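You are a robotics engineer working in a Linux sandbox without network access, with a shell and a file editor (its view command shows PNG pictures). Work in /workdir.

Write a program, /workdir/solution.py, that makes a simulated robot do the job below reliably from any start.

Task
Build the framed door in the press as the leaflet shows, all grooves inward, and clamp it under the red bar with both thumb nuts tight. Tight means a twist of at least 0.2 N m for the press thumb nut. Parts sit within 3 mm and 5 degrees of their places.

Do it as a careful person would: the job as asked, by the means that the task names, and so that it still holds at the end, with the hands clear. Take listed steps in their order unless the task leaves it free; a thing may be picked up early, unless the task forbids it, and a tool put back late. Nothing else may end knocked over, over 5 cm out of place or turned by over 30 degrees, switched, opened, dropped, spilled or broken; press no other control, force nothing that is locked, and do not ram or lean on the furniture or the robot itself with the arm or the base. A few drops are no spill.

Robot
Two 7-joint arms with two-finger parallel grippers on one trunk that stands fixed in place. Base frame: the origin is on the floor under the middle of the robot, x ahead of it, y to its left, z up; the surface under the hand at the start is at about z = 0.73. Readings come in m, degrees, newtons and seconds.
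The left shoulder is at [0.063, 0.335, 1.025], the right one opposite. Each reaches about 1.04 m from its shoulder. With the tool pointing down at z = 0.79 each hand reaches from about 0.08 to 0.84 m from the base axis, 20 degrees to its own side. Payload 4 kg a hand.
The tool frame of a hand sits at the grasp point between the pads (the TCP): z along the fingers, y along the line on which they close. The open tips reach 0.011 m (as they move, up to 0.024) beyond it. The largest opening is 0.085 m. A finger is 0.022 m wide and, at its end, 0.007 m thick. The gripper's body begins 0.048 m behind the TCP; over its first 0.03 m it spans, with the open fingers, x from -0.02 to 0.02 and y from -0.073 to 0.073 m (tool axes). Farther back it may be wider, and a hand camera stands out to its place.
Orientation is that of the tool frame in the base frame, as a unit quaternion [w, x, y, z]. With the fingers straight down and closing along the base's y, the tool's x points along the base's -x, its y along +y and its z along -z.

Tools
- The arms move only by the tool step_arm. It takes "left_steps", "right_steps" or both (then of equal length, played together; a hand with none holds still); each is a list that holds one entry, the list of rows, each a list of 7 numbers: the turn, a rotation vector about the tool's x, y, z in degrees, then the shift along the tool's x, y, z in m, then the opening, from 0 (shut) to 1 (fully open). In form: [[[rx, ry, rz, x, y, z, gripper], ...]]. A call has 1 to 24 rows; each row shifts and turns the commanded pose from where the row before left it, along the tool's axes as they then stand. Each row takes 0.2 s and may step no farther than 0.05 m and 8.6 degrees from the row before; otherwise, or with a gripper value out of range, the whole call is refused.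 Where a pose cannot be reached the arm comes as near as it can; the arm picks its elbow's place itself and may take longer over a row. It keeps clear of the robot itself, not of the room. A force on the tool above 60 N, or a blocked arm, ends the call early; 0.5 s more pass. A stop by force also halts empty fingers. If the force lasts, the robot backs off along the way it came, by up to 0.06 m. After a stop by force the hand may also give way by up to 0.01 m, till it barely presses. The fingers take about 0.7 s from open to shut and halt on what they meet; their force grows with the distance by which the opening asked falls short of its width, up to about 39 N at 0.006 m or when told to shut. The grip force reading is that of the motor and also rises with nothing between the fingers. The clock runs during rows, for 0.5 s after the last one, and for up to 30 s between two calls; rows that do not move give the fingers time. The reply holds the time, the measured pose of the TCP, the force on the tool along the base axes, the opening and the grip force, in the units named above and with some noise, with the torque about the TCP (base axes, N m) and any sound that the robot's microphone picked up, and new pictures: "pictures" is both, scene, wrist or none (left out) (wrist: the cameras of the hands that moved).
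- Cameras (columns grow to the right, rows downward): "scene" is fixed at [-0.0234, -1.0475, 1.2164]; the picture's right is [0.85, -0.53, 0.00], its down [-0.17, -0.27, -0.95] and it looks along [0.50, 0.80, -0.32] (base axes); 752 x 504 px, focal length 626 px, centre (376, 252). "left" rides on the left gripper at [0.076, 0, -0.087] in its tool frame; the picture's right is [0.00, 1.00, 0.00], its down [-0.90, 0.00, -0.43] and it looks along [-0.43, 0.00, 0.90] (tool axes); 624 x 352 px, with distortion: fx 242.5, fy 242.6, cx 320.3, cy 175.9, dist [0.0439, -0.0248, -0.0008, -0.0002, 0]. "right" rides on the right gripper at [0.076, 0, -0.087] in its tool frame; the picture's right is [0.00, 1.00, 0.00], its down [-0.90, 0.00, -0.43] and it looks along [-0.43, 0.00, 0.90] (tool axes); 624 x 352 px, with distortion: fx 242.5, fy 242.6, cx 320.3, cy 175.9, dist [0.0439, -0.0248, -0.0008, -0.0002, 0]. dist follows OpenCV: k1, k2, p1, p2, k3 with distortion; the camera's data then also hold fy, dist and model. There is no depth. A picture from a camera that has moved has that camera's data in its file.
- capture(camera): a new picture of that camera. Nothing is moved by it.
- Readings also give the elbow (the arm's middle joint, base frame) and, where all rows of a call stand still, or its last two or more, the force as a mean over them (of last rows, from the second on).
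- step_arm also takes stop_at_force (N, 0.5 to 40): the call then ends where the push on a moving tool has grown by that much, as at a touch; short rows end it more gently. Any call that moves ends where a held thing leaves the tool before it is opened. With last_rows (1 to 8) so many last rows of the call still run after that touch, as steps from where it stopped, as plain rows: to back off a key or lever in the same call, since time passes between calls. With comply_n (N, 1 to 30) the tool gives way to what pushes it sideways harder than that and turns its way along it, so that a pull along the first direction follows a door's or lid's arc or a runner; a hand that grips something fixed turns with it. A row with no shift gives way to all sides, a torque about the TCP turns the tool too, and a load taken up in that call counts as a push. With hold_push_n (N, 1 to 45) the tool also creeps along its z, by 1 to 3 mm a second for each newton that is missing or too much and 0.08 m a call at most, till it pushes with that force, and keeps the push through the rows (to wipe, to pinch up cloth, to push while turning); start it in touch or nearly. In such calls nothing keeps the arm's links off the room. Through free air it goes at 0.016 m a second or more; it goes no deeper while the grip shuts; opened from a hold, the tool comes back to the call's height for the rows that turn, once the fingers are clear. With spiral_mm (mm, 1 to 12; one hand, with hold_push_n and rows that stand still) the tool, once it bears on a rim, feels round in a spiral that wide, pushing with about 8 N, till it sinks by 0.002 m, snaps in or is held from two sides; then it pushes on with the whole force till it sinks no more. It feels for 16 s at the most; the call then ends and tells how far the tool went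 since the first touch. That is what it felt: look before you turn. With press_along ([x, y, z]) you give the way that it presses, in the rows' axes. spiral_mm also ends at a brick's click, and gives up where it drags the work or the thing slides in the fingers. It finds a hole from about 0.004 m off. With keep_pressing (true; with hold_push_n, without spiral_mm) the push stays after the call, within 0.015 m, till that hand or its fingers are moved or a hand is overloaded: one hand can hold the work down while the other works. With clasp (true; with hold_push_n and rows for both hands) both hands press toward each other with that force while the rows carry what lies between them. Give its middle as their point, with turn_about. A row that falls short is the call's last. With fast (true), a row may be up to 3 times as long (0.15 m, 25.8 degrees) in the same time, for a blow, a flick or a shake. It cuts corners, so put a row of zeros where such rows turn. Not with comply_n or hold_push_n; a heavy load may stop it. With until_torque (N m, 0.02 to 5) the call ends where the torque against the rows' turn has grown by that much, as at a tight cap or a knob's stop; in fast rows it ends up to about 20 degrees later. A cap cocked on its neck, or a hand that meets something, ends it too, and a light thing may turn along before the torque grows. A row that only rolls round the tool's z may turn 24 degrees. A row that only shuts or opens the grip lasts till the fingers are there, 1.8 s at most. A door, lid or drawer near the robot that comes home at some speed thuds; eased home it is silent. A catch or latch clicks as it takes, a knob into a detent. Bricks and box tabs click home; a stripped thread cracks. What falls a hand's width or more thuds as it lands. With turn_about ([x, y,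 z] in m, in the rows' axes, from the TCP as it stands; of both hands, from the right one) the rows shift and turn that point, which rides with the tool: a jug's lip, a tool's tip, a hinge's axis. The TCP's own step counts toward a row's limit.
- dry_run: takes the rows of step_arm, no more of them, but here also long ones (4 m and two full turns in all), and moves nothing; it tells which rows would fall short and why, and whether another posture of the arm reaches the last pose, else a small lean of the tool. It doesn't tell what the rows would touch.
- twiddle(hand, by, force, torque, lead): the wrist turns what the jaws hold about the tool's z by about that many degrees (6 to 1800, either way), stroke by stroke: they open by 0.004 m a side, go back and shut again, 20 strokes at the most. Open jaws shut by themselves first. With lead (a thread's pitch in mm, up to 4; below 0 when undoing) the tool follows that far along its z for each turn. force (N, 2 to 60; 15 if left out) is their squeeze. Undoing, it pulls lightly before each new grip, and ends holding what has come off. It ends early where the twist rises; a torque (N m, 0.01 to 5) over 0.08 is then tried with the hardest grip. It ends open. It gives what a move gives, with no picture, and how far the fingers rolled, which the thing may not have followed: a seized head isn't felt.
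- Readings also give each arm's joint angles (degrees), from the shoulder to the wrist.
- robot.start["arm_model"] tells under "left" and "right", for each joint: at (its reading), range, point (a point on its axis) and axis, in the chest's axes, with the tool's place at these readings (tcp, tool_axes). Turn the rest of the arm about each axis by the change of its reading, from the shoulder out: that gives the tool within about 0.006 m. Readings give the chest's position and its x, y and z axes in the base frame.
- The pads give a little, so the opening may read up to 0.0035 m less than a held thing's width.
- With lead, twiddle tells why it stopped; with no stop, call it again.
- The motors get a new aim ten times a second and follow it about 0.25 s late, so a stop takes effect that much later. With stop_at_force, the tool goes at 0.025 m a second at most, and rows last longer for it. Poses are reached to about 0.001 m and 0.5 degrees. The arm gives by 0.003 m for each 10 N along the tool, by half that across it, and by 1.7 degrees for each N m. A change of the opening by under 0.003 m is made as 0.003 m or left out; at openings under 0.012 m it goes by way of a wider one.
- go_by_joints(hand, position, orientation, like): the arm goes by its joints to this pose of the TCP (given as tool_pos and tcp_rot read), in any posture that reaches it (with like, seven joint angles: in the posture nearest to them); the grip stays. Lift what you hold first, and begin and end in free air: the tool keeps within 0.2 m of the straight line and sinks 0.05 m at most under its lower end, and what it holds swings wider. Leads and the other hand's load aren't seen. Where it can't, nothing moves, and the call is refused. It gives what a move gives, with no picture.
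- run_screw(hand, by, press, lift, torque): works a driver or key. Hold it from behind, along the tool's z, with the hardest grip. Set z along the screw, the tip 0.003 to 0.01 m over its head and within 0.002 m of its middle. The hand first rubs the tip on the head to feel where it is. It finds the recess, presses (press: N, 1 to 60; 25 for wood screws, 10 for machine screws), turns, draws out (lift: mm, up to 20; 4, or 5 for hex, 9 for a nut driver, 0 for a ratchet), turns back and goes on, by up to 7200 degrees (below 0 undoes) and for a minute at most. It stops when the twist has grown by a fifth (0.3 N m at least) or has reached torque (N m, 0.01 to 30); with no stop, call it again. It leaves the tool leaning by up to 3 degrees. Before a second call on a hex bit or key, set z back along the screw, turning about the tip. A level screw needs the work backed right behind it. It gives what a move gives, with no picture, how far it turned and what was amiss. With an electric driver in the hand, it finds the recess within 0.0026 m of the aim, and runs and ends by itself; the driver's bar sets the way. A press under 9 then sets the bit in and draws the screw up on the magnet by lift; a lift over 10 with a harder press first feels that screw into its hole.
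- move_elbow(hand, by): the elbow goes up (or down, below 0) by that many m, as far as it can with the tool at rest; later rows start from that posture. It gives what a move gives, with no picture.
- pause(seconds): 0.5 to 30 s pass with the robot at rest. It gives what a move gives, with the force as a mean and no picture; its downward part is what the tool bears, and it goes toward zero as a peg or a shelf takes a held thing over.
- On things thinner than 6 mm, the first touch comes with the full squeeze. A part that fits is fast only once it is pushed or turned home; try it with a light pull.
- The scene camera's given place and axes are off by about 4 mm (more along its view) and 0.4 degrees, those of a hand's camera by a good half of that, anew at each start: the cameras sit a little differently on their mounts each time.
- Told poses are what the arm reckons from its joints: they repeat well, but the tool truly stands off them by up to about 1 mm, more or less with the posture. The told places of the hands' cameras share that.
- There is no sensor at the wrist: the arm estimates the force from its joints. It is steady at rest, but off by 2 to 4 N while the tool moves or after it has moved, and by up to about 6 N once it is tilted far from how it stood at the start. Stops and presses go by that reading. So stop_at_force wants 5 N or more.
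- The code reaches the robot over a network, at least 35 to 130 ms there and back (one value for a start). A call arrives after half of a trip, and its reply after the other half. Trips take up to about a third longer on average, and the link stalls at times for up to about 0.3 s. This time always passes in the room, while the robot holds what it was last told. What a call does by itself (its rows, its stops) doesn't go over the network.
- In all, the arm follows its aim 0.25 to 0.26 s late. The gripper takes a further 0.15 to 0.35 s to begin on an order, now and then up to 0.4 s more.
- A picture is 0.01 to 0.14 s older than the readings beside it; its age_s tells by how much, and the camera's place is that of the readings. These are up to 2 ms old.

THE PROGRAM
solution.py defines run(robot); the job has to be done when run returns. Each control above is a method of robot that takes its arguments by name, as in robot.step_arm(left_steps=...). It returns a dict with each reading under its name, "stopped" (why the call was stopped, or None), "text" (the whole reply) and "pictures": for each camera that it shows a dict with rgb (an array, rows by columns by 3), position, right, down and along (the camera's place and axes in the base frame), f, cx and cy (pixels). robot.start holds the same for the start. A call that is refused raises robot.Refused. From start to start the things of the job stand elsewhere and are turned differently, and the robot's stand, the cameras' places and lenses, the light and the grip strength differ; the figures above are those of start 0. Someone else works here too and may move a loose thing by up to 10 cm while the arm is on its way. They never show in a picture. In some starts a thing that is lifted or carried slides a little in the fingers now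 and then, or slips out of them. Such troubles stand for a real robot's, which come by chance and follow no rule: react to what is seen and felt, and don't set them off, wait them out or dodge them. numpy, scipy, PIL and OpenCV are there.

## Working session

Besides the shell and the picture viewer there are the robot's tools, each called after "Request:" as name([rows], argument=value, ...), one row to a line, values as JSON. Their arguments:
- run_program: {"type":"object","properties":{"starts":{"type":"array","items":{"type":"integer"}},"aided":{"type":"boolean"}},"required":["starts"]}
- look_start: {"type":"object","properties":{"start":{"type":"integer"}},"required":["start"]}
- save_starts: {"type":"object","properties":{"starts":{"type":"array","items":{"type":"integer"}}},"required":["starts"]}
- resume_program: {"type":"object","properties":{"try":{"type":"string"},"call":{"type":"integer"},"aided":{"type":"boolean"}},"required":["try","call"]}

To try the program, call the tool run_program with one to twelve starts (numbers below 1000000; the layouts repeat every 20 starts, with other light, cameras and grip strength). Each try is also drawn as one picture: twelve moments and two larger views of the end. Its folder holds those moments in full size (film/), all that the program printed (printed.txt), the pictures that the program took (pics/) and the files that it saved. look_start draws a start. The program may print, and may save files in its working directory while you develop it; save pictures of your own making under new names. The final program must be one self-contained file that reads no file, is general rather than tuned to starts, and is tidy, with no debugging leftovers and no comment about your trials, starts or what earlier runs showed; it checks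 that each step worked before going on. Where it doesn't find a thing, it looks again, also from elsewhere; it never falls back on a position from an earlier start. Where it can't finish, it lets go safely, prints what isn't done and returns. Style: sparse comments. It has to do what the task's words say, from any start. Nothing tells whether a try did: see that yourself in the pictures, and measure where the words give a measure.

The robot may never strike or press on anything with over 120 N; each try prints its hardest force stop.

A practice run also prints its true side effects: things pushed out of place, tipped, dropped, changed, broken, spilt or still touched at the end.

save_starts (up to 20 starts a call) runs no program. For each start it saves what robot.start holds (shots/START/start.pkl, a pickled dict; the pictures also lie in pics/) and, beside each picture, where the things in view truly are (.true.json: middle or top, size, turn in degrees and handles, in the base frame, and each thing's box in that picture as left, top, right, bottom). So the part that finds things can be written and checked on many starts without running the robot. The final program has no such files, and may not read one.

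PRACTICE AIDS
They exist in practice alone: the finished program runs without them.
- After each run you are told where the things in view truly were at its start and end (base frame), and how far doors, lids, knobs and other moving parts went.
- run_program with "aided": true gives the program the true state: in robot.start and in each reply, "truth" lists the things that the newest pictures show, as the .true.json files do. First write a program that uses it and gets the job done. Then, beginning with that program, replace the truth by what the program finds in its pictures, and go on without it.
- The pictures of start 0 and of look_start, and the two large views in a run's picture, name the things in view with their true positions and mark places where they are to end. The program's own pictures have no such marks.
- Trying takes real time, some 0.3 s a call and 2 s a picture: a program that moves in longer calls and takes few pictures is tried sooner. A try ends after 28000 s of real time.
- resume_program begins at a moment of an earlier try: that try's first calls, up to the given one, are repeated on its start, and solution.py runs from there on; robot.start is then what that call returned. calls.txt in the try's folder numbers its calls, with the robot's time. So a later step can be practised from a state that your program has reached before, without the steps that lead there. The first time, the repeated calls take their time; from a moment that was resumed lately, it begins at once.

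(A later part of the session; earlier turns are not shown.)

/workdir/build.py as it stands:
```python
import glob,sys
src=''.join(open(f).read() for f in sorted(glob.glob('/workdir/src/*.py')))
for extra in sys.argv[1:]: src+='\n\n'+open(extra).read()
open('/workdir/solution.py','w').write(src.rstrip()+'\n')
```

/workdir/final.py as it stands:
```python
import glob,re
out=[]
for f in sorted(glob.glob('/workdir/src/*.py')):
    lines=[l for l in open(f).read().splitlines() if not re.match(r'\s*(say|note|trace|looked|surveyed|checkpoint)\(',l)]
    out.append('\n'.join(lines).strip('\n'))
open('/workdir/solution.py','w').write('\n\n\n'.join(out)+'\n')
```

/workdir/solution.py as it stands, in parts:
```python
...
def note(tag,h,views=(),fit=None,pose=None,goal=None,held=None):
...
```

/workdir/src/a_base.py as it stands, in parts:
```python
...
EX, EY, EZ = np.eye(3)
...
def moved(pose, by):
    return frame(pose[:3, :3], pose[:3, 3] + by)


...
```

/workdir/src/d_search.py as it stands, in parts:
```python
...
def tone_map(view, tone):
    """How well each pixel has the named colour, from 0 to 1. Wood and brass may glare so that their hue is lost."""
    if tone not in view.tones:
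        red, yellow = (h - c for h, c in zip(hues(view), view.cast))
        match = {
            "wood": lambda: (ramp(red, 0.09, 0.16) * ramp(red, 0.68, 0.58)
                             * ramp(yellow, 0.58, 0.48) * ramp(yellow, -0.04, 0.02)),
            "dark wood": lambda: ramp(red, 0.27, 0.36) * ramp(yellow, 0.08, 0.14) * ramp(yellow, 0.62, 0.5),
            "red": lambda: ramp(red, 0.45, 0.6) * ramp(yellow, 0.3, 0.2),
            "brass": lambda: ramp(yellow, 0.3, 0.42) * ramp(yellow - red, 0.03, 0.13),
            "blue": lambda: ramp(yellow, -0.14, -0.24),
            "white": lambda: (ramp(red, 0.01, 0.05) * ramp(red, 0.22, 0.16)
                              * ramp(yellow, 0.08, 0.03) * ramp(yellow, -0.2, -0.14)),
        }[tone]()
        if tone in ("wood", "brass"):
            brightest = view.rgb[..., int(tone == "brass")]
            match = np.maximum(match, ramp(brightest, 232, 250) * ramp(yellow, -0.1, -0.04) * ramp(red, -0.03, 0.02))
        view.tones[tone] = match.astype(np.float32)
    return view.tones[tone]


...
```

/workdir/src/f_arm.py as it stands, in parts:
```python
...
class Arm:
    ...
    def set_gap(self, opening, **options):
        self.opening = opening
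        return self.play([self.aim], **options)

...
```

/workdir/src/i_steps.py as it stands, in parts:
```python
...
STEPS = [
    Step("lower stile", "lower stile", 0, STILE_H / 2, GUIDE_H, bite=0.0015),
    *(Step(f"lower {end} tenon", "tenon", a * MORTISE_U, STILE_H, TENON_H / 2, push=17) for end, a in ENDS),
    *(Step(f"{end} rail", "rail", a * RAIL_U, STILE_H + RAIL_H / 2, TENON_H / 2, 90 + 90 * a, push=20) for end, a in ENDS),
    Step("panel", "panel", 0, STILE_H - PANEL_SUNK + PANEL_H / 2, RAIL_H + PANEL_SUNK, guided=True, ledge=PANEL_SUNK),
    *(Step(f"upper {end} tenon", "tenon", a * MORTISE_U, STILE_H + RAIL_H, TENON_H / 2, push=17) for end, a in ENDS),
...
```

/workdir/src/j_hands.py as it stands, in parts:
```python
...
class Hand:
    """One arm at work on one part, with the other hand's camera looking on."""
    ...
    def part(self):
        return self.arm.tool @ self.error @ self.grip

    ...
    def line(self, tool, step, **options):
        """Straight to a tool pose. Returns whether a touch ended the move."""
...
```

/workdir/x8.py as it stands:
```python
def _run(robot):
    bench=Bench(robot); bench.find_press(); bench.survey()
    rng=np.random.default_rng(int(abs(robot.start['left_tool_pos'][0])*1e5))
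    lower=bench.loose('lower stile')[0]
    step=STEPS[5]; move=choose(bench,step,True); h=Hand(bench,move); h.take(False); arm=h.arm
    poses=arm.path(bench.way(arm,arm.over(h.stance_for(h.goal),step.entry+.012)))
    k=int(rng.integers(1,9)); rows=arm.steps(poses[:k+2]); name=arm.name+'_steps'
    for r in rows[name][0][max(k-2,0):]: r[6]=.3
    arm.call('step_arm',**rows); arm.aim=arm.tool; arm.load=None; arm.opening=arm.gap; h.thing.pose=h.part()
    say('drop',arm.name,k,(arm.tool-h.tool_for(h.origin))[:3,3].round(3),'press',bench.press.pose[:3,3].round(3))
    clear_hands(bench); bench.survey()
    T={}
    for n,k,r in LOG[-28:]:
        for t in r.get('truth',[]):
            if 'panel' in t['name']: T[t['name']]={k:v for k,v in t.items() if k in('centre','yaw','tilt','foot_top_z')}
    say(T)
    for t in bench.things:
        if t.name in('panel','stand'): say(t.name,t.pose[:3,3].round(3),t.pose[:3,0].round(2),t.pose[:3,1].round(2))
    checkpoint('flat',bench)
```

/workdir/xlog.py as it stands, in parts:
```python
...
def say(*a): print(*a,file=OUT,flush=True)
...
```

Request:
run_program(starts=[0,3,4,5,8,10,11,12,15,17], aided=true)

```text
start 0: the program ran to its end; ended at 133 s after 68 calls; force stops 0; side effects: none; picture: runs/033_start0/film.png
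truly, at the start (base frame, m): door stile middle [0.296, 0.004, 0.752], turned -94.0 degrees; door stile middle [0.291, -0.407, 0.752], turned -96.0 degrees; door rail middle [0.529, 0.063, 0.78], turned 79.0 degrees; door rail middle [0.365, 0.054, 0.78], turned -78.0 degrees; loose tenon middle [0.414, 0.233, 0.755], turned -90.0 degrees; loose tenon middle [0.414, 0.181, 0.755], turned -90.0 degrees; loose tenon middle [0.414, 0.129, 0.755], turned -90.0 degrees; loose tenon middle [0.414, 0.077, 0.755], turned -90.0 degrees; centre panel middle [0.593, -0.491, 0.793], turned -92.0 degrees; clamp bar middle [0.392, -0.189, 0.741], turned -91.0 degrees; press thumb nut middle [0.321, -0.192, 0.739], turned -16.0 degrees; press thumb nut middle [0.444, -0.556, 0.739], turned -113.0 degrees
truly, at the end (base frame, m): door stile middle [0.296, 0.004, 0.752], turned -94.0 degrees; door stile middle [0.291, -0.407, 0.752], turned -96.0 degrees; door rail middle [0.529, 0.063, 0.78], turned 79.0 degrees; door rail middle [0.365, 0.054, 0.78], turned -78.0 degrees; loose tenon middle [0.414, 0.233, 0.755], turned -90.0 degrees; loose tenon middle [0.414, 0.181, 0.755], turned -90.0 degrees; loose tenon middle [0.414, 0.129, 0.755], turned -90.0 degrees; loose tenon middle [0.414, 0.077, 0.755], turned -90.0 degrees; centre panel middle [0.598, -0.491, 0.793], turned -92.0 degrees; clamp bar middle [0.392, -0.189, 0.741], turned -91.0 degrees; press thumb nut middle [0.321, -0.192, 0.739], turned -16.0 degrees; press thumb nut middle [0.444, -0.556, 0.739], turned -113.0 degrees; panel holder middle [0.593, -0.49, 0.742], turned -92.0 degrees; soft-close damper middle [0.28, 0.65, 0.74], turned -90.0 degrees

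start 3: the program ran to its end; ended at 139 s after 70 calls; force stops 0; side effects: none; picture: runs/033_start3/film.png
truly, at the start (base frame, m): door stile middle [0.33, 0.309, 0.752], turned 88.0 degrees; door stile middle [0.273, -0.231, 0.752], turned -90.0 degrees; door rail middle [0.625, 0.026, 0.78], turned 134.0 degrees; door rail middle [0.466, 0.482, 0.78], turned 61.0 degrees; loose tenon middle [0.402, 0.376, 0.755], turned -96.0 degrees; loose tenon middle [0.397, 0.325, 0.755], turned -96.0 degrees; loose tenon middle [0.392, 0.273, 0.755], turned -96.0 degrees; loose tenon middle [0.386, 0.221, 0.755], turned -96.0 degrees; centre panel middle [0.576, -0.312, 0.793], turned -99.0 degrees; clamp bar middle [0.377, -0.073, 0.741], turned -93.0 degrees; press thumb nut middle [0.468, -0.341, 0.739], turned 79.0 degrees; press thumb nut middle [0.486, -0.28, 0.739], turned -67.0 degrees; leaflet middle [0.617, 0.344, 0.875], turned -90.0 degrees; rail holder middle [0.418, 0.296, 0.739], turned -96.0 degrees
truly, at the end (base frame, m): door stile middle [0.33, 0.309, 0.752], turned 88.0 degrees; door stile middle [0.273, -0.231, 0.752], turned -90.0 degrees; door rail middle [0.625, 0.026, 0.78], turned 134.0 degrees; door rail middle [0.466, 0.482, 0.78], turned 61.0 degrees; loose tenon middle [0.402, 0.376, 0.755], turned -96.0 degrees; loose tenon middle [0.397, 0.325, 0.755], turned -96.0 degrees; loose tenon middle [0.392, 0.273, 0.755], turned -96.0 degrees; loose tenon middle [0.386, 0.221, 0.755], turned -96.0 degrees; centre panel middle [0.58, -0.312, 0.793], turned -100.0 degrees; clamp bar middle [0.377, -0.073, 0.741], turned -93.0 degrees; press thumb nut middle [0.468, -0.341, 0.739], turned 79.0 degrees; press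 thumb nut middle [0.486, -0.28, 0.739], turned -67.0 degrees; panel holder middle [0.575, -0.311, 0.742], turned -100.0 degrees; leaflet middle [0.617, 0.344, 0.875], turned -90.0 degrees

start 4: the program ran to its end; ended at 291 s after 124 calls; force stops 0; side effects: none; picture: runs/033_start4/film.png
truly, at the start (base frame, m): door stile middle [0.434, 0.214, 0.752], turned -90.0 degrees; door stile middle [0.451, -0.271, 0.752], turned -97.0 degrees; door rail middle [0.497, 0.271, 0.78], turned 35.0 degrees; door rail middle [0.513, 0.412, 0.78], turned 30.0 degrees; loose tenon middle [0.564, 0.333, 0.755], turned -90.0 degrees; loose tenon middle [0.564, 0.281, 0.755], turned -90.0 degrees; loose tenon middle [0.564, 0.229, 0.755], turned -90.0 degrees; loose tenon middle [0.564, 0.177, 0.755], turned -90.0 degrees; centre panel middle [0.743, -0.292, 0.793], turned -128.0 degrees; clamp bar middle [0.531, -0.084, 0.741], turned -86.0 degrees; press thumb nut middle [0.732, -0.15, 0.739], turned -94.0 degrees; press thumb nut middle [0.502, -0.522, 0.739], turned 109.0 degrees; rail holder middle [0.588, 0.255, 0.739], turned -90.0 degrees; leaflet middle [0.749, 0.278, 0.875], turned -84.0 degrees
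truly, at the end (base frame, m): door stile middle [0.434, 0.214, 0.752], turned -90.0 degrees; door stile middle [0.451, -0.271, 0.752], turned -97.0 degrees; door rail middle [0.497, 0.271, 0.78], turned 35.0 degrees; door rail middle [0.513, 0.412, 0.78], turned 30.0 degrees; loose tenon middle [0.564, 0.333, 0.755], turned -90.0 degrees; loose tenon middle [0.564, 0.281, 0.755], turned -90.0 degrees; loose tenon middle [0.564, 0.229, 0.755], turned -90.0 degrees; loose tenon middle [0.564, 0.177, 0.755], turned -90.0 degrees; centre panel middle [0.711, -0.244, 0.767], turned -99.0 degrees; clamp bar middle [0.531, -0.084, 0.741], turned -86.0 degrees; press thumb nut middle [0.732, -0.15, 0.739], turned -94.0 degrees; press thumb nut middle [0.502, -0.522, 0.739], turned 109.0 degrees; panel holder middle [0.747, -0.29, 0.742], turned -130.0 degrees

start 5: the program ran to its end; ended at 141 s after 69 calls; force stops 0; side effects: none; picture: runs/033_start5/film.png
truly, at the start (base frame, m): door stile middle [0.313, 0.034, 0.752], turned -86.0 degrees; door stile middle [0.302, -0.301, 0.752], turned -88.0 degrees; door rail middle [0.476, 0.064, 0.78], turned 27.0 degrees; door rail middle [0.394, 0.056, 0.78], turned 73.0 degrees; loose tenon middle [0.43, 0.276, 0.755], turned -84.0 degrees; loose tenon middle [0.435, 0.225, 0.755], turned -84.0 degrees; loose tenon middle [0.44, 0.173, 0.755], turned -84.0 degrees; loose tenon middle [0.445, 0.121, 0.755], turned -84.0 degrees; centre panel middle [0.406, -0.566, 0.793], turned -63.0 degrees; clamp bar middle [0.39, -0.192, 0.741], turned -89.0 degrees; press thumb nut middle [0.601, -0.181, 0.739], turned -11.0 degrees; press thumb nut middle [0.619, -0.425, 0.739], turned 30.0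 degrees; leaflet middle [0.619, 0.177, 0.875], turned -90.0 degrees; rail holder middle [0.462, 0.201, 0.739], turned -84.0 degrees
truly, at the end (base frame, m): door stile middle [0.313, 0.034, 0.752], turned -86.0 degrees; door stile middle [0.302, -0.301, 0.752], turned -88.0 degrees; door rail middle [0.476, 0.064, 0.78], turned 27.0 degrees; door rail middle [0.394, 0.056, 0.78], turned 73.0 degrees; loose tenon middle [0.43, 0.276, 0.755], turned -84.0 degrees; loose tenon middle [0.435, 0.225, 0.755], turned -84.0 degrees; loose tenon middle [0.44, 0.173, 0.755], turned -84.0 degrees; loose tenon middle [0.445, 0.121, 0.755], turned -84.0 degrees; centre panel middle [0.402, -0.567, 0.793], turned -64.0 degrees; clamp bar middle [0.39, -0.192, 0.741], turned -89.0 degrees; press thumb nut middle [0.601, -0.181, 0.739], turned -11.0 degrees; press thumb nut middle [0.619, -0.425, 0.739], turned 30.0 degrees; leaflet middle [0.619, 0.177, 0.875], turned -90.0 degrees; rail holder middle [0.462, 0.201, 0.739], turned -84.0 degrees; panel holder middle [0.406, -0.565, 0.742], turned -64.0 degrees

start 8: the program ran to its end; ended at 132 s after 67 calls; force stops 0; side effects: none; picture: runs/033_start8/film.png
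truly, at the start (base frame, m): door stile middle [0.334, 0.164, 0.752], turned -92.0 degrees; door stile middle [0.368, -0.302, 0.752], turned -91.0 degrees; door rail middle [0.472, 0.124, 0.78], turned 16.0 degrees; door rail middle [0.416, 0.186, 0.78], turned 176.0 degrees; loose tenon middle [0.488, 0.3, 0.755], turned -80.0 degrees; loose tenon middle [0.496, 0.248, 0.755], turned -80.0 degrees; loose tenon middle [0.505, 0.197, 0.755], turned -80.0 degrees; loose tenon middle [0.513, 0.146, 0.755], turned -80.0 degrees; centre panel middle [0.629, -0.504, 0.793], turned -52.0 degrees; clamp bar middle [0.43, -0.202, 0.741], turned -95.0 degrees; press thumb nut middle [0.608, -0.378, 0.739], turned -138.0 degrees; press thumb nut middle [0.322, -0.215, 0.739], turned 13.0 degrees
truly, at the end (base frame, m): door stile middle [0.334, 0.164, 0.752], turned -92.0 degrees; door stile middle [0.368, -0.302, 0.752], turned -91.0 degrees; door rail middle [0.472, 0.124, 0.78], turned 16.0 degrees; door rail middle [0.416, 0.186, 0.78], turned 176.0 degrees; loose tenon middle [0.488, 0.3, 0.755], turned -80.0 degrees; loose tenon middle [0.496, 0.248, 0.755], turned -80.0 degrees; loose tenon middle [0.505, 0.197, 0.755], turned -80.0 degrees; loose tenon middle [0.513, 0.146, 0.755], turned -80.0 degrees; centre panel middle [0.532, -0.5, 0.747], turned -64.0 degrees; clamp bar middle [0.43, -0.202, 0.741], turned -95.0 degrees; press thumb nut middle [0.608, -0.378, 0.739], turned -138.0 degrees; press thumb nut middle [0.322, -0.215, 0.739], turned 13.0 degrees; rail holder middle [0.524, 0.227, 0.739], turned -80.0 degrees; leaflet middle [0.672, 0.265, 0.875], turned -90.0 degrees

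start 10: the program ran to its end; ended at 85 s after 39 calls; force stops 0; side effects: none; picture: runs/033_start10/film.png
truly, at the start (base frame, m): door stile middle [0.439, 0.106, 0.752], turned -90.0 degrees; door stile middle [0.493, -0.218, 0.752], turned -90.0 degrees; door rail middle [0.52, 0.285, 0.78], turned -22.0 degrees; door rail middle [0.537, 0.423, 0.78], turned 20.0 degrees; loose tenon middle [0.608, 0.341, 0.755], turned -94.0 degrees; loose tenon middle [0.604, 0.289, 0.755], turned -94.0 degrees; loose tenon middle [0.6, 0.237, 0.755], turned -94.0 degrees; loose tenon middle [0.596, 0.185, 0.755], turned -94.0 degrees; centre panel middle [0.751, -0.384, 0.793], turned -105.0 degrees; clamp bar middle [0.542, -0.084, 0.741], turned -89.0 degrees; press thumb nut middle [0.759, -0.109, 0.739], turned 11.0 degrees; press thumb nut middle [0.483, -0.414, 0.739], turned -53.0 degrees; rail holder middle [0.626, 0.261, 0.739], turned -94.0 degrees
truly, at the end (base frame, m): door stile middle [0.439, 0.106, 0.752], turned -90.0 degrees; door stile middle [0.493, -0.218, 0.752], turned -90.0 degrees; door rail middle [0.52, 0.285, 0.78], turned -22.0 degrees; door rail middle [0.537, 0.423, 0.78], turned 20.0 degrees; loose tenon middle [0.608, 0.341, 0.755], turned -94.0 degrees; loose tenon middle [0.604, 0.289, 0.755], turned -94.0 degrees; loose tenon middle [0.6, 0.237, 0.755], turned -94.0 degrees; loose tenon middle [0.596, 0.185, 0.755], turned -94.0 degrees; centre panel middle [0.751, -0.384, 0.793], turned -104.0 degrees; clamp bar middle [0.542, -0.084, 0.741], turned -89.0 degrees; press thumb nut middle [0.759, -0.109, 0.739], turned 11.0 degrees; press thumb nut middle [0.483, -0.414, 0.739], turned -53.0 degrees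; panel holder middle [0.751, -0.384, 0.742], turned -104.0 degrees
FAILED

start 11: the program ran to its end; ended at 132 s after 67 calls; force stops 0; side effects: none; picture: runs/033_start11/film.png
truly, at the start (base frame, m): door stile middle [0.446, -0.021, 0.752], turned 85.0 degrees; door stile middle [0.445, -0.337, 0.752], turned -94.0 degrees; door rail middle [0.491, 0.189, 0.78], turned 67.0 degrees; door rail middle [0.654, 0.302, 0.78], turned -98.0 degrees; loose tenon middle [0.569, 0.219, 0.755], turned -90.0 degrees; loose tenon middle [0.57, 0.167, 0.755], turned -90.0 degrees; loose tenon middle [0.57, 0.115, 0.755], turned -90.0 degrees; loose tenon middle [0.57, 0.063, 0.755], turned -90.0 degrees; centre panel middle [0.716, -0.537, 0.793], turned -52.0 degrees; clamp bar middle [0.526, -0.256, 0.741], turned -84.0 degrees; press thumb nut middle [0.538, -0.581, 0.739], turned 70.0 degrees; press thumb nut middle [0.612, -0.617, 0.739], turned -177.0 degrees; rail holder middle [0.594, 0.141, 0.739], turned -90.0 degrees; leaflet middle [0.769, 0.155, 0.875], turned -88.0 degrees
truly, at the end (base frame, m): door stile middle [0.446, -0.021, 0.752], turned 85.0 degrees; door stile middle [0.445, -0.337, 0.752], turned -94.0 degrees; door rail middle [0.491, 0.189, 0.78], turned 67.0 degrees; door rail middle [0.654, 0.302, 0.78], turned -98.0 degrees; loose tenon middle [0.569, 0.219, 0.755], turned -90.0 degrees; loose tenon middle [0.57, 0.167, 0.755], turned -90.0 degrees; loose tenon middle [0.57, 0.115, 0.755], turned -90.0 degrees; loose tenon middle [0.57, 0.063, 0.755], turned -90.0 degrees; centre panel middle [0.765, -0.447, 0.748], turned -75.0 degrees; clamp bar middle [0.526, -0.256, 0.741], turned -84.0 degrees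; press thumb nut middle [0.538, -0.581, 0.739], turned 70.0 degrees; press thumb nut middle [0.612, -0.617, 0.739], turned -177.0 degrees; leaflet middle [0.769, 0.155, 0.875], turned -88.0 degrees; rail holder middle [0.594, 0.141, 0.739], turned -90.0 degrees

start 12: the program ran to its end; ended at 87 s after 39 calls; force stops 0; side effects: none; picture: runs/033_start12/film.png
truly, at the start (base frame, m): door stile middle [0.303, -0.009, 0.752], turned -86.0 degrees; door stile middle [0.302, -0.388, 0.752], turned -83.0 degrees; door rail middle [0.512, 0.152, 0.78], turned -168.0 degrees; door rail middle [0.3, 0.191, 0.78], turned 76.0 degrees; loose tenon middle [0.414, 0.233, 0.755], turned -90.0 degrees; loose tenon middle [0.414, 0.181, 0.755], turned -90.0 degrees; loose tenon middle [0.414, 0.129, 0.755], turned -90.0 degrees; loose tenon middle [0.414, 0.077, 0.755], turned -90.0 degrees; centre panel middle [0.498, -0.574, 0.793], turned -103.0 degrees; clamp bar middle [0.366, -0.167, 0.741], turned -88.0 degrees; press thumb nut middle [0.588, -0.416, 0.739], turned 117.0 degrees; press thumb nut middle [0.379, -0.541, 0.739], turned -52.0 degrees; leaflet middle [0.621, 0.215, 0.875], turned -90.0 degrees
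truly, at the end (base frame, m): door stile middle [0.303, -0.009, 0.752], turned -86.0 degrees; door stile middle [0.302, -0.388, 0.752], turned -83.0 degrees; door rail middle [0.512, 0.152, 0.78], turned -168.0 degrees; door rail middle [0.3, 0.191, 0.78], turned 76.0 degrees; loose tenon middle [0.414, 0.233, 0.755], turned -90.0 degrees; loose tenon middle [0.414, 0.181, 0.755], turned -90.0 degrees; loose tenon middle [0.414, 0.129, 0.755], turned -90.0 degrees; loose tenon middle [0.414, 0.077, 0.755], turned -90.0 degrees; centre panel middle [0.492, -0.572, 0.793], turned -103.0 degrees; clamp bar middle [0.366, -0.167, 0.741], turned -88.0 degrees; press thumb nut middle [0.588, -0.416, 0.739], turned 117.0 degrees; press thumb nut middle [0.379, -0.541, 0.739], turned -52.0 degrees; panel holder middle [0.497, -0.574, 0.742], turned -103.0 degrees
FAILED

start 15: the program ran to its end; ended at 149 s after 73 calls; force stops 0; side effects: none; picture: runs/033_start15/film.png
truly, at the start (base frame, m): door stile middle [0.283, 0.201, 0.752], turned 98.0 degrees; door stile middle [0.308, -0.255, 0.752], turned -90.0 degrees; door rail middle [0.364, 0.351, 0.78], turned 64.0 degrees; door rail middle [0.359, 0.225, 0.78], turned -53.0 degrees; loose tenon middle [0.429, 0.367, 0.755], turned -90.0 degrees; loose tenon middle [0.429, 0.315, 0.755], turned -90.0 degrees; loose tenon middle [0.429, 0.263, 0.755], turned -90.0 degrees; loose tenon middle [0.428, 0.211, 0.755], turned -90.0 degrees; centre panel middle [0.412, -0.44, 0.793], turned -67.0 degrees; clamp bar middle [0.357, -0.045, 0.741], turned -93.0 degrees; press thumb nut middle [0.268, -0.301, 0.739], turned 75.0 degrees; press thumb nut middle [0.587, -0.249, 0.739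], turned -10.0 degrees; leaflet middle [0.622, 0.286, 0.875], turned -89.0 degrees; rail holder middle [0.453, 0.289, 0.739], turned -90.0 degrees
truly, at the end (base frame, m): door stile middle [0.283, 0.201, 0.752], turned 98.0 degrees; door stile middle [0.308, -0.255, 0.752], turned -90.0 degrees; door rail middle [0.364, 0.351, 0.78], turned 64.0 degrees; door rail middle [0.359, 0.225, 0.78], turned -53.0 degrees; loose tenon middle [0.429, 0.367, 0.755], turned -90.0 degrees; loose tenon middle [0.429, 0.315, 0.755], turned -90.0 degrees; loose tenon middle [0.429, 0.263, 0.755], turned -90.0 degrees; loose tenon middle [0.428, 0.211, 0.755], turned -90.0 degrees; centre panel middle [0.416, -0.438, 0.793], turned -67.0 degrees; clamp bar middle [0.357, -0.045, 0.741], turned -93.0 degrees; press thumb nut middle [0.268, -0.301, 0.739], turned 75.0 degrees; press thumb nut middle [0.587, -0.249, 0.739], turned -10.0 degrees; leaflet middle [0.622, 0.286, 0.875], turned -89.0 degrees; rail holder middle [0.453, 0.289, 0.739], turned -90.0 degrees; panel holder middle [0.412, -0.44, 0.742], turned -67.0 degrees

start 17: the program ran to its end; ended at 137 s after 69 calls; force stops 0; side effects: none; picture: runs/033_start17/film.png
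truly, at the start (base frame, m): door stile middle [0.299, 0.157, 0.752], turned -92.0 degrees; door stile middle [0.286, -0.178, 0.752], turned -89.0 degrees; door rail middle [0.435, 0.508, 0.78], turned 31.0 degrees; door rail middle [0.346, 0.311, 0.78], turned 94.0 degrees; loose tenon middle [0.435, 0.399, 0.755], turned -92.0 degrees; loose tenon middle [0.433, 0.347, 0.755], turned -92.0 degrees; loose tenon middle [0.431, 0.295, 0.755], turned -92.0 degrees; loose tenon middle [0.429, 0.243, 0.755], turned -92.0 degrees; centre panel middle [0.397, -0.378, 0.793], turned -88.0 degrees; clamp bar middle [0.368, -0.008, 0.741], turned -94.0 degrees; press thumb nut middle [0.331, -0.34, 0.739], turned -92.0 degrees; press thumb nut middle [0.61, -0.219, 0.739], turned -12.0 degrees; leaflet middle [0.615, 0.306, 0.875], turned -86.0 degrees; rail holder middle [0.456, 0.321, 0.739], turned -92.0 degrees
truly, at the end (base frame, m): door stile middle [0.299, 0.157, 0.752], turned -92.0 degrees; door stile middle [0.286, -0.178, 0.752], turned -89.0 degrees; door rail middle [0.435, 0.508, 0.78], turned 31.0 degrees; door rail middle [0.346, 0.311, 0.78], turned 94.0 degrees; loose tenon middle [0.435, 0.399, 0.755], turned -92.0 degrees; loose tenon middle [0.433, 0.347, 0.755], turned -92.0 degrees; loose tenon middle [0.431, 0.295, 0.755], turned -92.0 degrees; loose tenon middle [0.429, 0.243, 0.755], turned -92.0 degrees; centre panel middle [0.4, -0.378, 0.793], turned -89.0 degrees; clamp bar middle [0.368, -0.008, 0.741], turned -94.0 degrees; press thumb nut middle [0.331, -0.34, 0.739], turned -92.0 degrees; press thumb nut middle [0.61, -0.219, 0.739], turned -12.0 degrees; panel holder middle [0.395, -0.378, 0.742], turned -89.0 degrees; leaflet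 middle [0.615, 0.306, 0.875], turned -86.0 degrees
```

```bash
cd /workdir && for s in 0 3 4 5 8 10 11 12 15 17; do echo "#$s"; grep -v "survey missing \[\]\|hover\|shut\|unwind\|^  File\|^    [a-z_]\|^Traceback" runs/033_start$s/notes.txt | sed "s/np.float64//g; s/np.int64//g; s/np.float32//g; s/array//g; s/  */ /g; s/'foot_top_z'//g" | cut -c1-250; done
```

```text
#0
drop right 5 [-0. -0. 0.261] press [ 0.483 -0.18 0.747]
 stray panel (([ 0.597, -0.491, 0.792]), ([-0. , 0.1, 1. ]), (0.88), (735), (1.0))
{'centre panel': {'centre': [0.598, -0.491, 0.793], 'yaw': -92.0, 'tilt': 6, : [0.736, 0.85]}, 'panel holder': {'centre': [0.593, -0.49, 0.742], 'yaw': -92.0, 'tilt': 0, : [0.73, 0.754]}}
stand [ 0.592 -0.491 0.741] [0.03 1. 0. ] [-1. 0.03 0. ]
panel [ 0.597 -0.491 0.792] [ 0.03 1. -0. ] [-0.99 0.03 0.1 ]
cp flat call 68
#3
drop right 2 [-0. -0.001 0.166] press [ 0.483 -0.03 0.748]
 stray panel (([ 0.579, -0.312, 0.792]), ([0. , 0.1, 1. ]), (0.84), (739), (1.0))
{'centre panel': {'centre': [0.58, -0.312, 0.793], 'yaw': -100.0, 'tilt': 6, : [0.736, 0.85]}, 'panel holder': {'centre': [0.575, -0.311, 0.742], 'yaw': -100.0, 'tilt': 0, : [0.73, 0.754]}}
stand [ 0.575 -0.312 0.742] [0.16 0.99 0. ] [-0.99 0.16 0. ]
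panel [ 0.579 -0.312 0.792] [0.17 0.99 0. ] [-0.98 0.17 0.1 ]
cp flat call 70
#4
drop right 5 [-0.019 0.026 0.124] press [ 0.632 -0.079 0.747]
 stray panel (([0.46 , 0.518, 0.912]), ([0.69, 0.61, 0.39]), (0.0), (38), (0.82))
 stray nut None
70 survey missing ['panel', 'nut']
 stray panel (([ 0.709, -0.243, 0.766]), ([-0. , 0.98, -0.19]), (0.79), (861), (1.0))
 stray nut None
97 survey missing ['nut']
 stray panel (([ 0.709, -0.243, 0.766]), ([-0. , -0.98, 0.18]), (0.79), (1702), (1.0))
 stray nut None
124 survey missing ['nut']
{'centre panel': {'centre': [0.711, -0.244, 0.767], 'yaw': -99.0, 'tilt': 80, : [0.754, 0.78]}, 'panel holder': {'centre': [0.747, -0.29, 0.742], 'yaw': -130.0, 'tilt': 0, : [0.73, 0.754]}}
stand [ 0.743 -0.291 0.741] [0.61 0.79 0. ] [-0.79 0.61 0. ]
panel [ 0.709 -0.243 0.766] [ 0.15 0.99 -0. ] [-0.18 0.02 -0.98]
cp flat call 124
#5
drop right 4 [-0.001 0. 0.229] press [ 0.483 -0.179 0.746]
 stray panel (([ 0.402, -0.567, 0.791]), ([ 0. , 0.1 , -0.99]), (0.77), (438), (1.0))
{'centre panel': {'centre': [0.402, -0.567, 0.793], 'yaw': -64.0, 'tilt': 6, : [0.736, 0.85]}, 'panel holder': {'centre': [0.406, -0.565, 0.742], 'yaw': -64.0, 'tilt': 0, : [0.73, 0.754]}}
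stand [ 0.406 -0.566 0.74 ] [-0.46 0.89 0. ] [-0.89 -0.46 0. ]
panel [ 0.402 -0.567 0.791] [-0.44 0.9 0. ] [-0.89 -0.44 -0.1 ]
cp flat call 69
#8
drop right 7 [-0.008 0.035 0.261] press [ 0.533 -0.129 0.748]
 stray panel (([ 0.533, -0.499, 0.747]), ([-0. , 0.96, 0.27]), (0.84), (789), (1.0))
{'centre panel': {'centre': [0.532, -0.5, 0.747], 'yaw': -64.0, 'tilt': 105, : [0.729, 0.765]}, 'panel holder': {'centre': [0.63, -0.504, 0.742], 'yaw': -52.0, 'tilt': 0, : [0.73, 0.754]}}
stand [ 0.629 -0.503 0.742] [-0.61 0.79 0. ] [-0.79 -0.61 0. ]
panel [ 0.533 -0.499 0.747] [-0.44 0.9 -0. ] [-0.24 -0.11 0.96]
cp flat call 67
#10
<run_path>.Trouble: the panel slipped out of the fingers

#11
drop right 8 [-0.012 0.142 0.116] press [ 0.634 -0.18 0.747]
 stray panel (([ 0.764, -0.447, 0.749]), ([-0.06, -0.98, 0.17]), (0.84), (904), (1.0))
{'centre panel': {'centre': [0.765, -0.447, 0.748], 'yaw': -75.0, 'tilt': 99, : [0.73, 0.766]}, 'panel holder': {'centre': [0.716, -0.537, 0.742], 'yaw': -52.0, 'tilt': 0, : [0.73, 0.754]}}
stand [ 0.716 -0.537 0.741] [-0.61 0.79 0. ] [-0.79 -0.61 0. ]
panel [ 0.764 -0.447 0.749] [-0.26 0.96 -0.06] [-0.15 -0.1 -0.98]
cp flat call 67
#12
<run_path>.Trouble: the panel slipped out of the fingers

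#15
drop right 5 [0. 0. 0.261] press [ 0.484 -0.079 0.748]
 stray panel (([ 0.417, -0.437, 0.793]), ([0. , 0.09, 1. ]), (0.87), (636), (1.0))
{'centre panel': {'centre': [0.416, -0.438, 0.793], 'yaw': -67.0, 'tilt': 6, : [0.736, 0.85]}, 'panel holder': {'centre': [0.412, -0.44, 0.742], 'yaw': -67.0, 'tilt': 0, : [0.73, 0.754]}}
stand [ 0.412 -0.44 0.742] [-0.39 0.92 0. ] [-0.92 -0.39 0. ]
panel [ 0.417 -0.437 0.793] [-0.38 0.92 0. ] [-0.92 -0.38 0.09]
cp flat call 73
#17
drop right 4 [-0.001 -0. 0.229] press [ 0.483 -0.031 0.747]
 stray panel (([ 0.399, -0.378, 0.792]), ([-0. , 0.09, 1. ]), (0.88), (647), (1.0))
{'centre panel': {'centre': [0.4, -0.378, 0.793], 'yaw': -89.0, 'tilt': 6, : [0.736, 0.85]}, 'panel holder': {'centre': [0.395, -0.378, 0.742], 'yaw': -89.0, 'tilt': 0, : [0.73, 0.754]}}
stand [ 0.396 -0.379 0.741] [-0.03 1. 0. ] [-1. -0.03 0. ]
panel [ 0.399 -0.378 0.792] [-0.02 1. -0. ] [-1. -0.02 0.09]
cp flat call 69
```

```bash
cd /workdir; cat > x9.py <<'EOF'
DONE=[0]; _bring=Hand.bring
def bring(s,entry):
    if s.thing.name=='panel' and not DONE[0]:
        DONE[0]=1; arm=s.arm
        arm.line(moved(arm.aim,(.02+abs(arm.joints[0])%1*.12)*EZ),.03); say('LETGO',s.part()[:3,3].round(3))
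        arm.load=None; arm.set_gap(s.width+.02); arm.load=s; arm.set_gap(0.0)
    _bring(s,entry)
Hand.bring=bring
del STEPS[7:]
def retighten(*a): pass
EOF
python build.py xlog.py x9.py
```

```text
(no output)
```

Request:
run_program(starts=[4,5,8,11,17], aided=true)

```text
start 4: the program ran to its end; ended at 566 s after 298 calls; force stops 0; side effects: none; picture: runs/034_start4/film.png
truly, at the start (base frame, m): door stile middle [0.434, 0.214, 0.752], turned -90.0 degrees; door stile middle [0.451, -0.271, 0.752], turned -97.0 degrees; door rail middle [0.497, 0.271, 0.78], turned 35.0 degrees; door rail middle [0.513, 0.412, 0.78], turned 30.0 degrees; loose tenon middle [0.564, 0.333, 0.755], turned -90.0 degrees; loose tenon middle [0.564, 0.281, 0.755], turned -90.0 degrees; loose tenon middle [0.564, 0.229, 0.755], turned -90.0 degrees; loose tenon middle [0.564, 0.177, 0.755], turned -90.0 degrees; centre panel middle [0.743, -0.292, 0.793], turned -128.0 degrees; clamp bar middle [0.531, -0.084, 0.741], turned -86.0 degrees; press thumb nut middle [0.732, -0.15, 0.739], turned -94.0 degrees; press thumb nut middle [0.502, -0.522, 0.739], turned 109.0 degrees; rail holder middle [0.588, 0.255, 0.739], turned -90.0 degrees; leaflet middle [0.749, 0.278, 0.875], turned -84.0 degrees
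truly, at the end (base frame, m): door stile middle [0.633, -0.08, 0.77], turned -90.0 degrees; door stile middle [0.451, -0.271, 0.752], turned -97.0 degrees; door rail middle [0.633, 0.048, 0.843], turned -90.0 degrees; door rail middle [0.633, -0.208, 0.843], turned 90.0 degrees; loose tenon middle [0.564, 0.333, 0.755], turned -90.0 degrees; loose tenon middle [0.634, -0.207, 0.892], turned 90.0 degrees; centre panel middle [0.633, -0.079, 0.842], turned -90.0 degrees; clamp bar middle [0.531, -0.084, 0.741], turned -86.0 degrees; press thumb nut middle [0.732, -0.15, 0.739], turned -94.0 degrees; press thumb nut middle [0.502, -0.522, 0.739], turned 109.0 degrees
the panel slipped out of the fingers
The door is built and clamped.

start 5: the program ran to its end; ended at 600 s after 304 calls; force stops 0; side effects: none; picture: runs/034_start5/film.png
truly, at the start (base frame, m): door stile middle [0.313, 0.034, 0.752], turned -86.0 degrees; door stile middle [0.302, -0.301, 0.752], turned -88.0 degrees; door rail middle [0.476, 0.064, 0.78], turned 27.0 degrees; door rail middle [0.394, 0.056, 0.78], turned 73.0 degrees; loose tenon middle [0.43, 0.276, 0.755], turned -84.0 degrees; loose tenon middle [0.435, 0.225, 0.755], turned -84.0 degrees; loose tenon middle [0.44, 0.173, 0.755], turned -84.0 degrees; loose tenon middle [0.445, 0.121, 0.755], turned -84.0 degrees; centre panel middle [0.406, -0.566, 0.793], turned -63.0 degrees; clamp bar middle [0.39, -0.192, 0.741], turned -89.0 degrees; press thumb nut middle [0.601, -0.181, 0.739], turned -11.0 degrees; press thumb nut middle [0.619, -0.425, 0.739], turned 30.0 degrees; leaflet middle [0.619, 0.177, 0.875], turned -90.0 degrees; rail holder middle [0.462, 0.201, 0.739], turned -84.0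 degrees
truly, at the end (base frame, m): door stile middle [0.483, -0.18, 0.77], turned 90.0 degrees; door stile middle [0.302, -0.301, 0.752], turned -88.0 degrees; door rail middle [0.483, -0.052, 0.843], turned -90.0 degrees; door rail middle [0.483, -0.307, 0.843], turned 90.0 degrees; loose tenon middle [0.483, -0.306, 0.892], turned -90.0 degrees; loose tenon middle [0.445, 0.121, 0.755], turned -84.0 degrees; centre panel middle [0.483, -0.18, 0.842], turned -90.0 degrees; clamp bar middle [0.39, -0.192, 0.741], turned -89.0 degrees; press thumb nut middle [0.619, -0.425, 0.739], turned 30.0 degrees; panel holder middle [0.406, -0.566, 0.742], turned -63.0 degrees
the panel slipped out of the fingers
The door is built and clamped.

start 8: the program ran to its end; ended at 571 s after 293 calls; force stops 0; side effects: none; picture: runs/034_start8/film.png
truly, at the start (base frame, m): door stile middle [0.334, 0.164, 0.752], turned -92.0 degrees; door stile middle [0.368, -0.302, 0.752], turned -91.0 degrees; door rail middle [0.472, 0.124, 0.78], turned 16.0 degrees; door rail middle [0.416, 0.186, 0.78], turned 176.0 degrees; loose tenon middle [0.488, 0.3, 0.755], turned -80.0 degrees; loose tenon middle [0.496, 0.248, 0.755], turned -80.0 degrees; loose tenon middle [0.505, 0.197, 0.755], turned -80.0 degrees; loose tenon middle [0.513, 0.146, 0.755], turned -80.0 degrees; centre panel middle [0.629, -0.504, 0.793], turned -52.0 degrees; clamp bar middle [0.43, -0.202, 0.741], turned -95.0 degrees; press thumb nut middle [0.608, -0.378, 0.739], turned -138.0 degrees; press thumb nut middle [0.322, -0.215, 0.739], turned 13.0 degrees
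truly, at the end (base frame, m): door stile middle [0.533, -0.13, 0.77], turned 90.0 degrees; door stile middle [0.368, -0.302, 0.752], turned -91.0 degrees; door rail middle [0.533, -0.002, 0.843], turned -90.0 degrees; door rail middle [0.532, -0.258, 0.843], turned 91.0 degrees; loose tenon middle [0.532, -0.257, 0.892], turned 90.0 degrees; loose tenon middle [0.513, 0.146, 0.755], turned -80.0 degrees; centre panel middle [0.533, -0.129, 0.842], turned -90.0 degrees; clamp bar middle [0.43, -0.202, 0.741], turned -95.0 degrees; press thumb nut middle [0.608, -0.378, 0.739], turned -138.0 degrees
the panel slipped out of the fingers
The door is built and clamped.

start 11: the program ran to its end; ended at 568 s after 300 calls; force stops 0; side effects: none; picture: runs/034_start11/film.png
truly, at the start (base frame, m): door stile middle [0.446, -0.021, 0.752], turned 85.0 degrees; door stile middle [0.445, -0.337, 0.752], turned -94.0 degrees; door rail middle [0.491, 0.189, 0.78], turned 67.0 degrees; door rail middle [0.654, 0.302, 0.78], turned -98.0 degrees; loose tenon middle [0.569, 0.219, 0.755], turned -90.0 degrees; loose tenon middle [0.57, 0.167, 0.755], turned -90.0 degrees; loose tenon middle [0.57, 0.115, 0.755], turned -90.0 degrees; loose tenon middle [0.57, 0.063, 0.755], turned -90.0 degrees; centre panel middle [0.716, -0.537, 0.793], turned -52.0 degrees; clamp bar middle [0.526, -0.256, 0.741], turned -84.0 degrees; press thumb nut middle [0.538, -0.581, 0.739], turned 70.0 degrees; press thumb nut middle [0.612, -0.617, 0.739], turned -177.0 degrees; rail holder middle [0.594, 0.141, 0.739], turned -90.0 degrees; leaflet middle [0.769, 0.155, 0.875], turned -88.0 degrees
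truly, at the end (base frame, m): door stile middle [0.633, -0.18, 0.77], turned 90.0 degrees; door stile middle [0.445, -0.337, 0.752], turned -94.0 degrees; door rail middle [0.633, -0.308, 0.843], turned 90.0 degrees; door rail middle [0.633, -0.053, 0.843], turned -90.0 degrees; loose tenon middle [0.569, 0.219, 0.755], turned -90.0 degrees; loose tenon middle [0.633, -0.307, 0.892], turned 90.0 degrees; centre panel middle [0.633, -0.181, 0.842], turned -90.0 degrees; clamp bar middle [0.526, -0.256, 0.741], turned -84.0 degrees; press thumb nut middle [0.538, -0.581, 0.739], turned 70.0 degrees; press thumb nut middle [0.612, -0.617, 0.739], turned -177.0 degrees; clamp peg middle [0.341, 0.637, 0.76], turned -90.0 degrees; soft-close damper middle [0.43, 0.65, 0.74], turned -90.0 degrees; clamp peg middle [0.341, 0.733, 0.76], turned -90.0 degrees
the panel slipped out of the fingers
The door is built and clamped.

start 17: the program ran to its end; ended at 584 s after 317 calls; force stops 0; side effects: none; picture: runs/034_start17/film.png
truly, at the start (base frame, m): door stile middle [0.299, 0.157, 0.752], turned -92.0 degrees; door stile middle [0.286, -0.178, 0.752], turned -89.0 degrees; door rail middle [0.435, 0.508, 0.78], turned 31.0 degrees; door rail middle [0.346, 0.311, 0.78], turned 94.0 degrees; loose tenon middle [0.435, 0.399, 0.755], turned -92.0 degrees; loose tenon middle [0.433, 0.347, 0.755], turned -92.0 degrees; loose tenon middle [0.431, 0.295, 0.755], turned -92.0 degrees; loose tenon middle [0.429, 0.243, 0.755], turned -92.0 degrees; centre panel middle [0.397, -0.378, 0.793], turned -88.0 degrees; clamp bar middle [0.368, -0.008, 0.741], turned -94.0 degrees; press thumb nut middle [0.331, -0.34, 0.739], turned -92.0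 degrees; press thumb nut middle [0.61, -0.219, 0.739], turned -12.0 degrees; leaflet middle [0.615, 0.306, 0.875], turned -86.0 degrees; rail holder middle [0.456, 0.321, 0.739], turned -92.0 degrees
truly, at the end (base frame, m): door stile middle [0.483, -0.03, 0.77], turned 90.0 degrees; door stile middle [0.286, -0.178, 0.752], turned -89.0 degrees; door rail middle [0.482, -0.157, 0.843], turned 91.0 degrees; door rail middle [0.483, 0.098, 0.843], turned -91.0 degrees; loose tenon middle [0.431, 0.295, 0.755], turned -92.0 degrees; loose tenon middle [0.483, -0.157, 0.892], turned -90.0 degrees; centre panel middle [0.482, -0.029, 0.842], turned -90.0 degrees; clamp bar middle [0.368, -0.008, 0.741], turned -94.0 degrees; press thumb nut middle [0.331, -0.34, 0.739], turned -92.0 degrees; press thumb nut middle [0.61, -0.219, 0.739], turned -12.0 degrees; panel holder middle [0.396, -0.378, 0.742], turned -89.0 degrees; leaflet middle [0.615, 0.306, 0.875], turned -86.0 degrees
the panel slipped out of the fingers
The door is built and clamped.
```

```bash
cd /workdir && grep -h "stray panel" runs/034_start*/notes.txt | sed "s/np.float64//g; s/np.int64//g; s/np.float32//g; s/array//g; s/  */ /g" | cut -c1-110; python final.py && python unused.py solution.py && diff final_029.py solution.py; cp solution.py final_035.py; rm -rf src_bak7; cp -r src src_bak7; grep -c "say(\|note(\|open(\|pickle\|truth" solution.py; grep -n "^\s*#" solution.py | grep -v -- "-----"
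```

```text
 stray panel (([ 0.712, -0.541, 0.792]), ([-0.01, 0.1 , 0.99]), (0.81), (394), (1.0))
 stray panel (([ 0.39 , -0.378, 0.793]), ([-0. , -0.1 , -0.99]), (0.84), (541), (1.0))
 stray panel (([ 0.742, -0.291, 0.791]), ([-0., -0., 1.]), (0.83), (702), (1.0))
 stray panel (([ 0.401, -0.568, 0.79 ]), ([-0.01, 0.1 , 0.99]), (0.79), (459), (1.0))
 stray panel (([ 0.63 , -0.503, 0.793]), ([-0. , 0.01, -1. ]), (0.84), (417), (0.98))
unused run
undefined []
2197 lines; >130: 0 >120: 39 max 125
1280c1280
<     def watch(self, arm, thing, pose, rises=(0,)):
---
>     def watch(self, arm, thing, pose, rises=(0,), elsewhere=False):
1286a1287
>         present = unit(place(arm.tool, MOUNT[:3, 3]) - marks.mean(0))
1298a1300
>                 cost += 3 * (elsewhere and unit(eye - marks.mean(0)) @ present > 0.92)
1833,1835c1835,1841
<         self.thing.pose, self.entry = self.part(), entry
<         high = self.heights().mean()
<         self.bench.watch(self.helper, self.thing, moved(self.goal, entry * EZ), np.linspace(-high, max(0.06 - high, 0), 4))
---
>         self.entry = entry
>         self.be_watched()
> 
>     def be_watched(self, elsewhere=False):
>         self.thing.pose, high = self.part(), self.heights().mean()
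>         rises = np.linspace(-high, max(0.06 - high, 0), 4)
>         self.bench.watch(self.helper, self.thing, moved(self.goal, self.entry * EZ), rises, elsewhere)
1896c1902,1904
<         for attempt, (along, across) in enumerate(((0, 0), (0, 0), (0, 0.0012), (0, -0.0012), (0.0012, 0), (-0.0012, 0))):
---
>         for attempt, nudge in enumerate(0.0012 * np.array([0 * EY, 0 * EY, 0 * EY, EY, -EY, EX, -EX])):
>             if attempt == 2:
>                 self.be_watched(elsewhere=True)
1898c1906
<             if self.enter(step, self.goal @ shift(along, across), (-1) ** attempt):
---
>             if self.enter(step, self.goal @ shift(*nudge), (-1) ** attempt):
0
197:# Sizes in m. Each part's x runs along its length, y through its thickness.
759:# A stance is the tool's (x, y, z, azimuth, lean), as downward takes them.
1126:# Viewpoints: ahead of the press, out to the arm's side, over the bench, then the hand's spin and lean.
1129:# Name: shape, how it rests on the bench, how many, turns to try, share of its edges that must show.
1456:# Name: how deep the pads may take it, how far from its middle, how far it must rise to come free.
```

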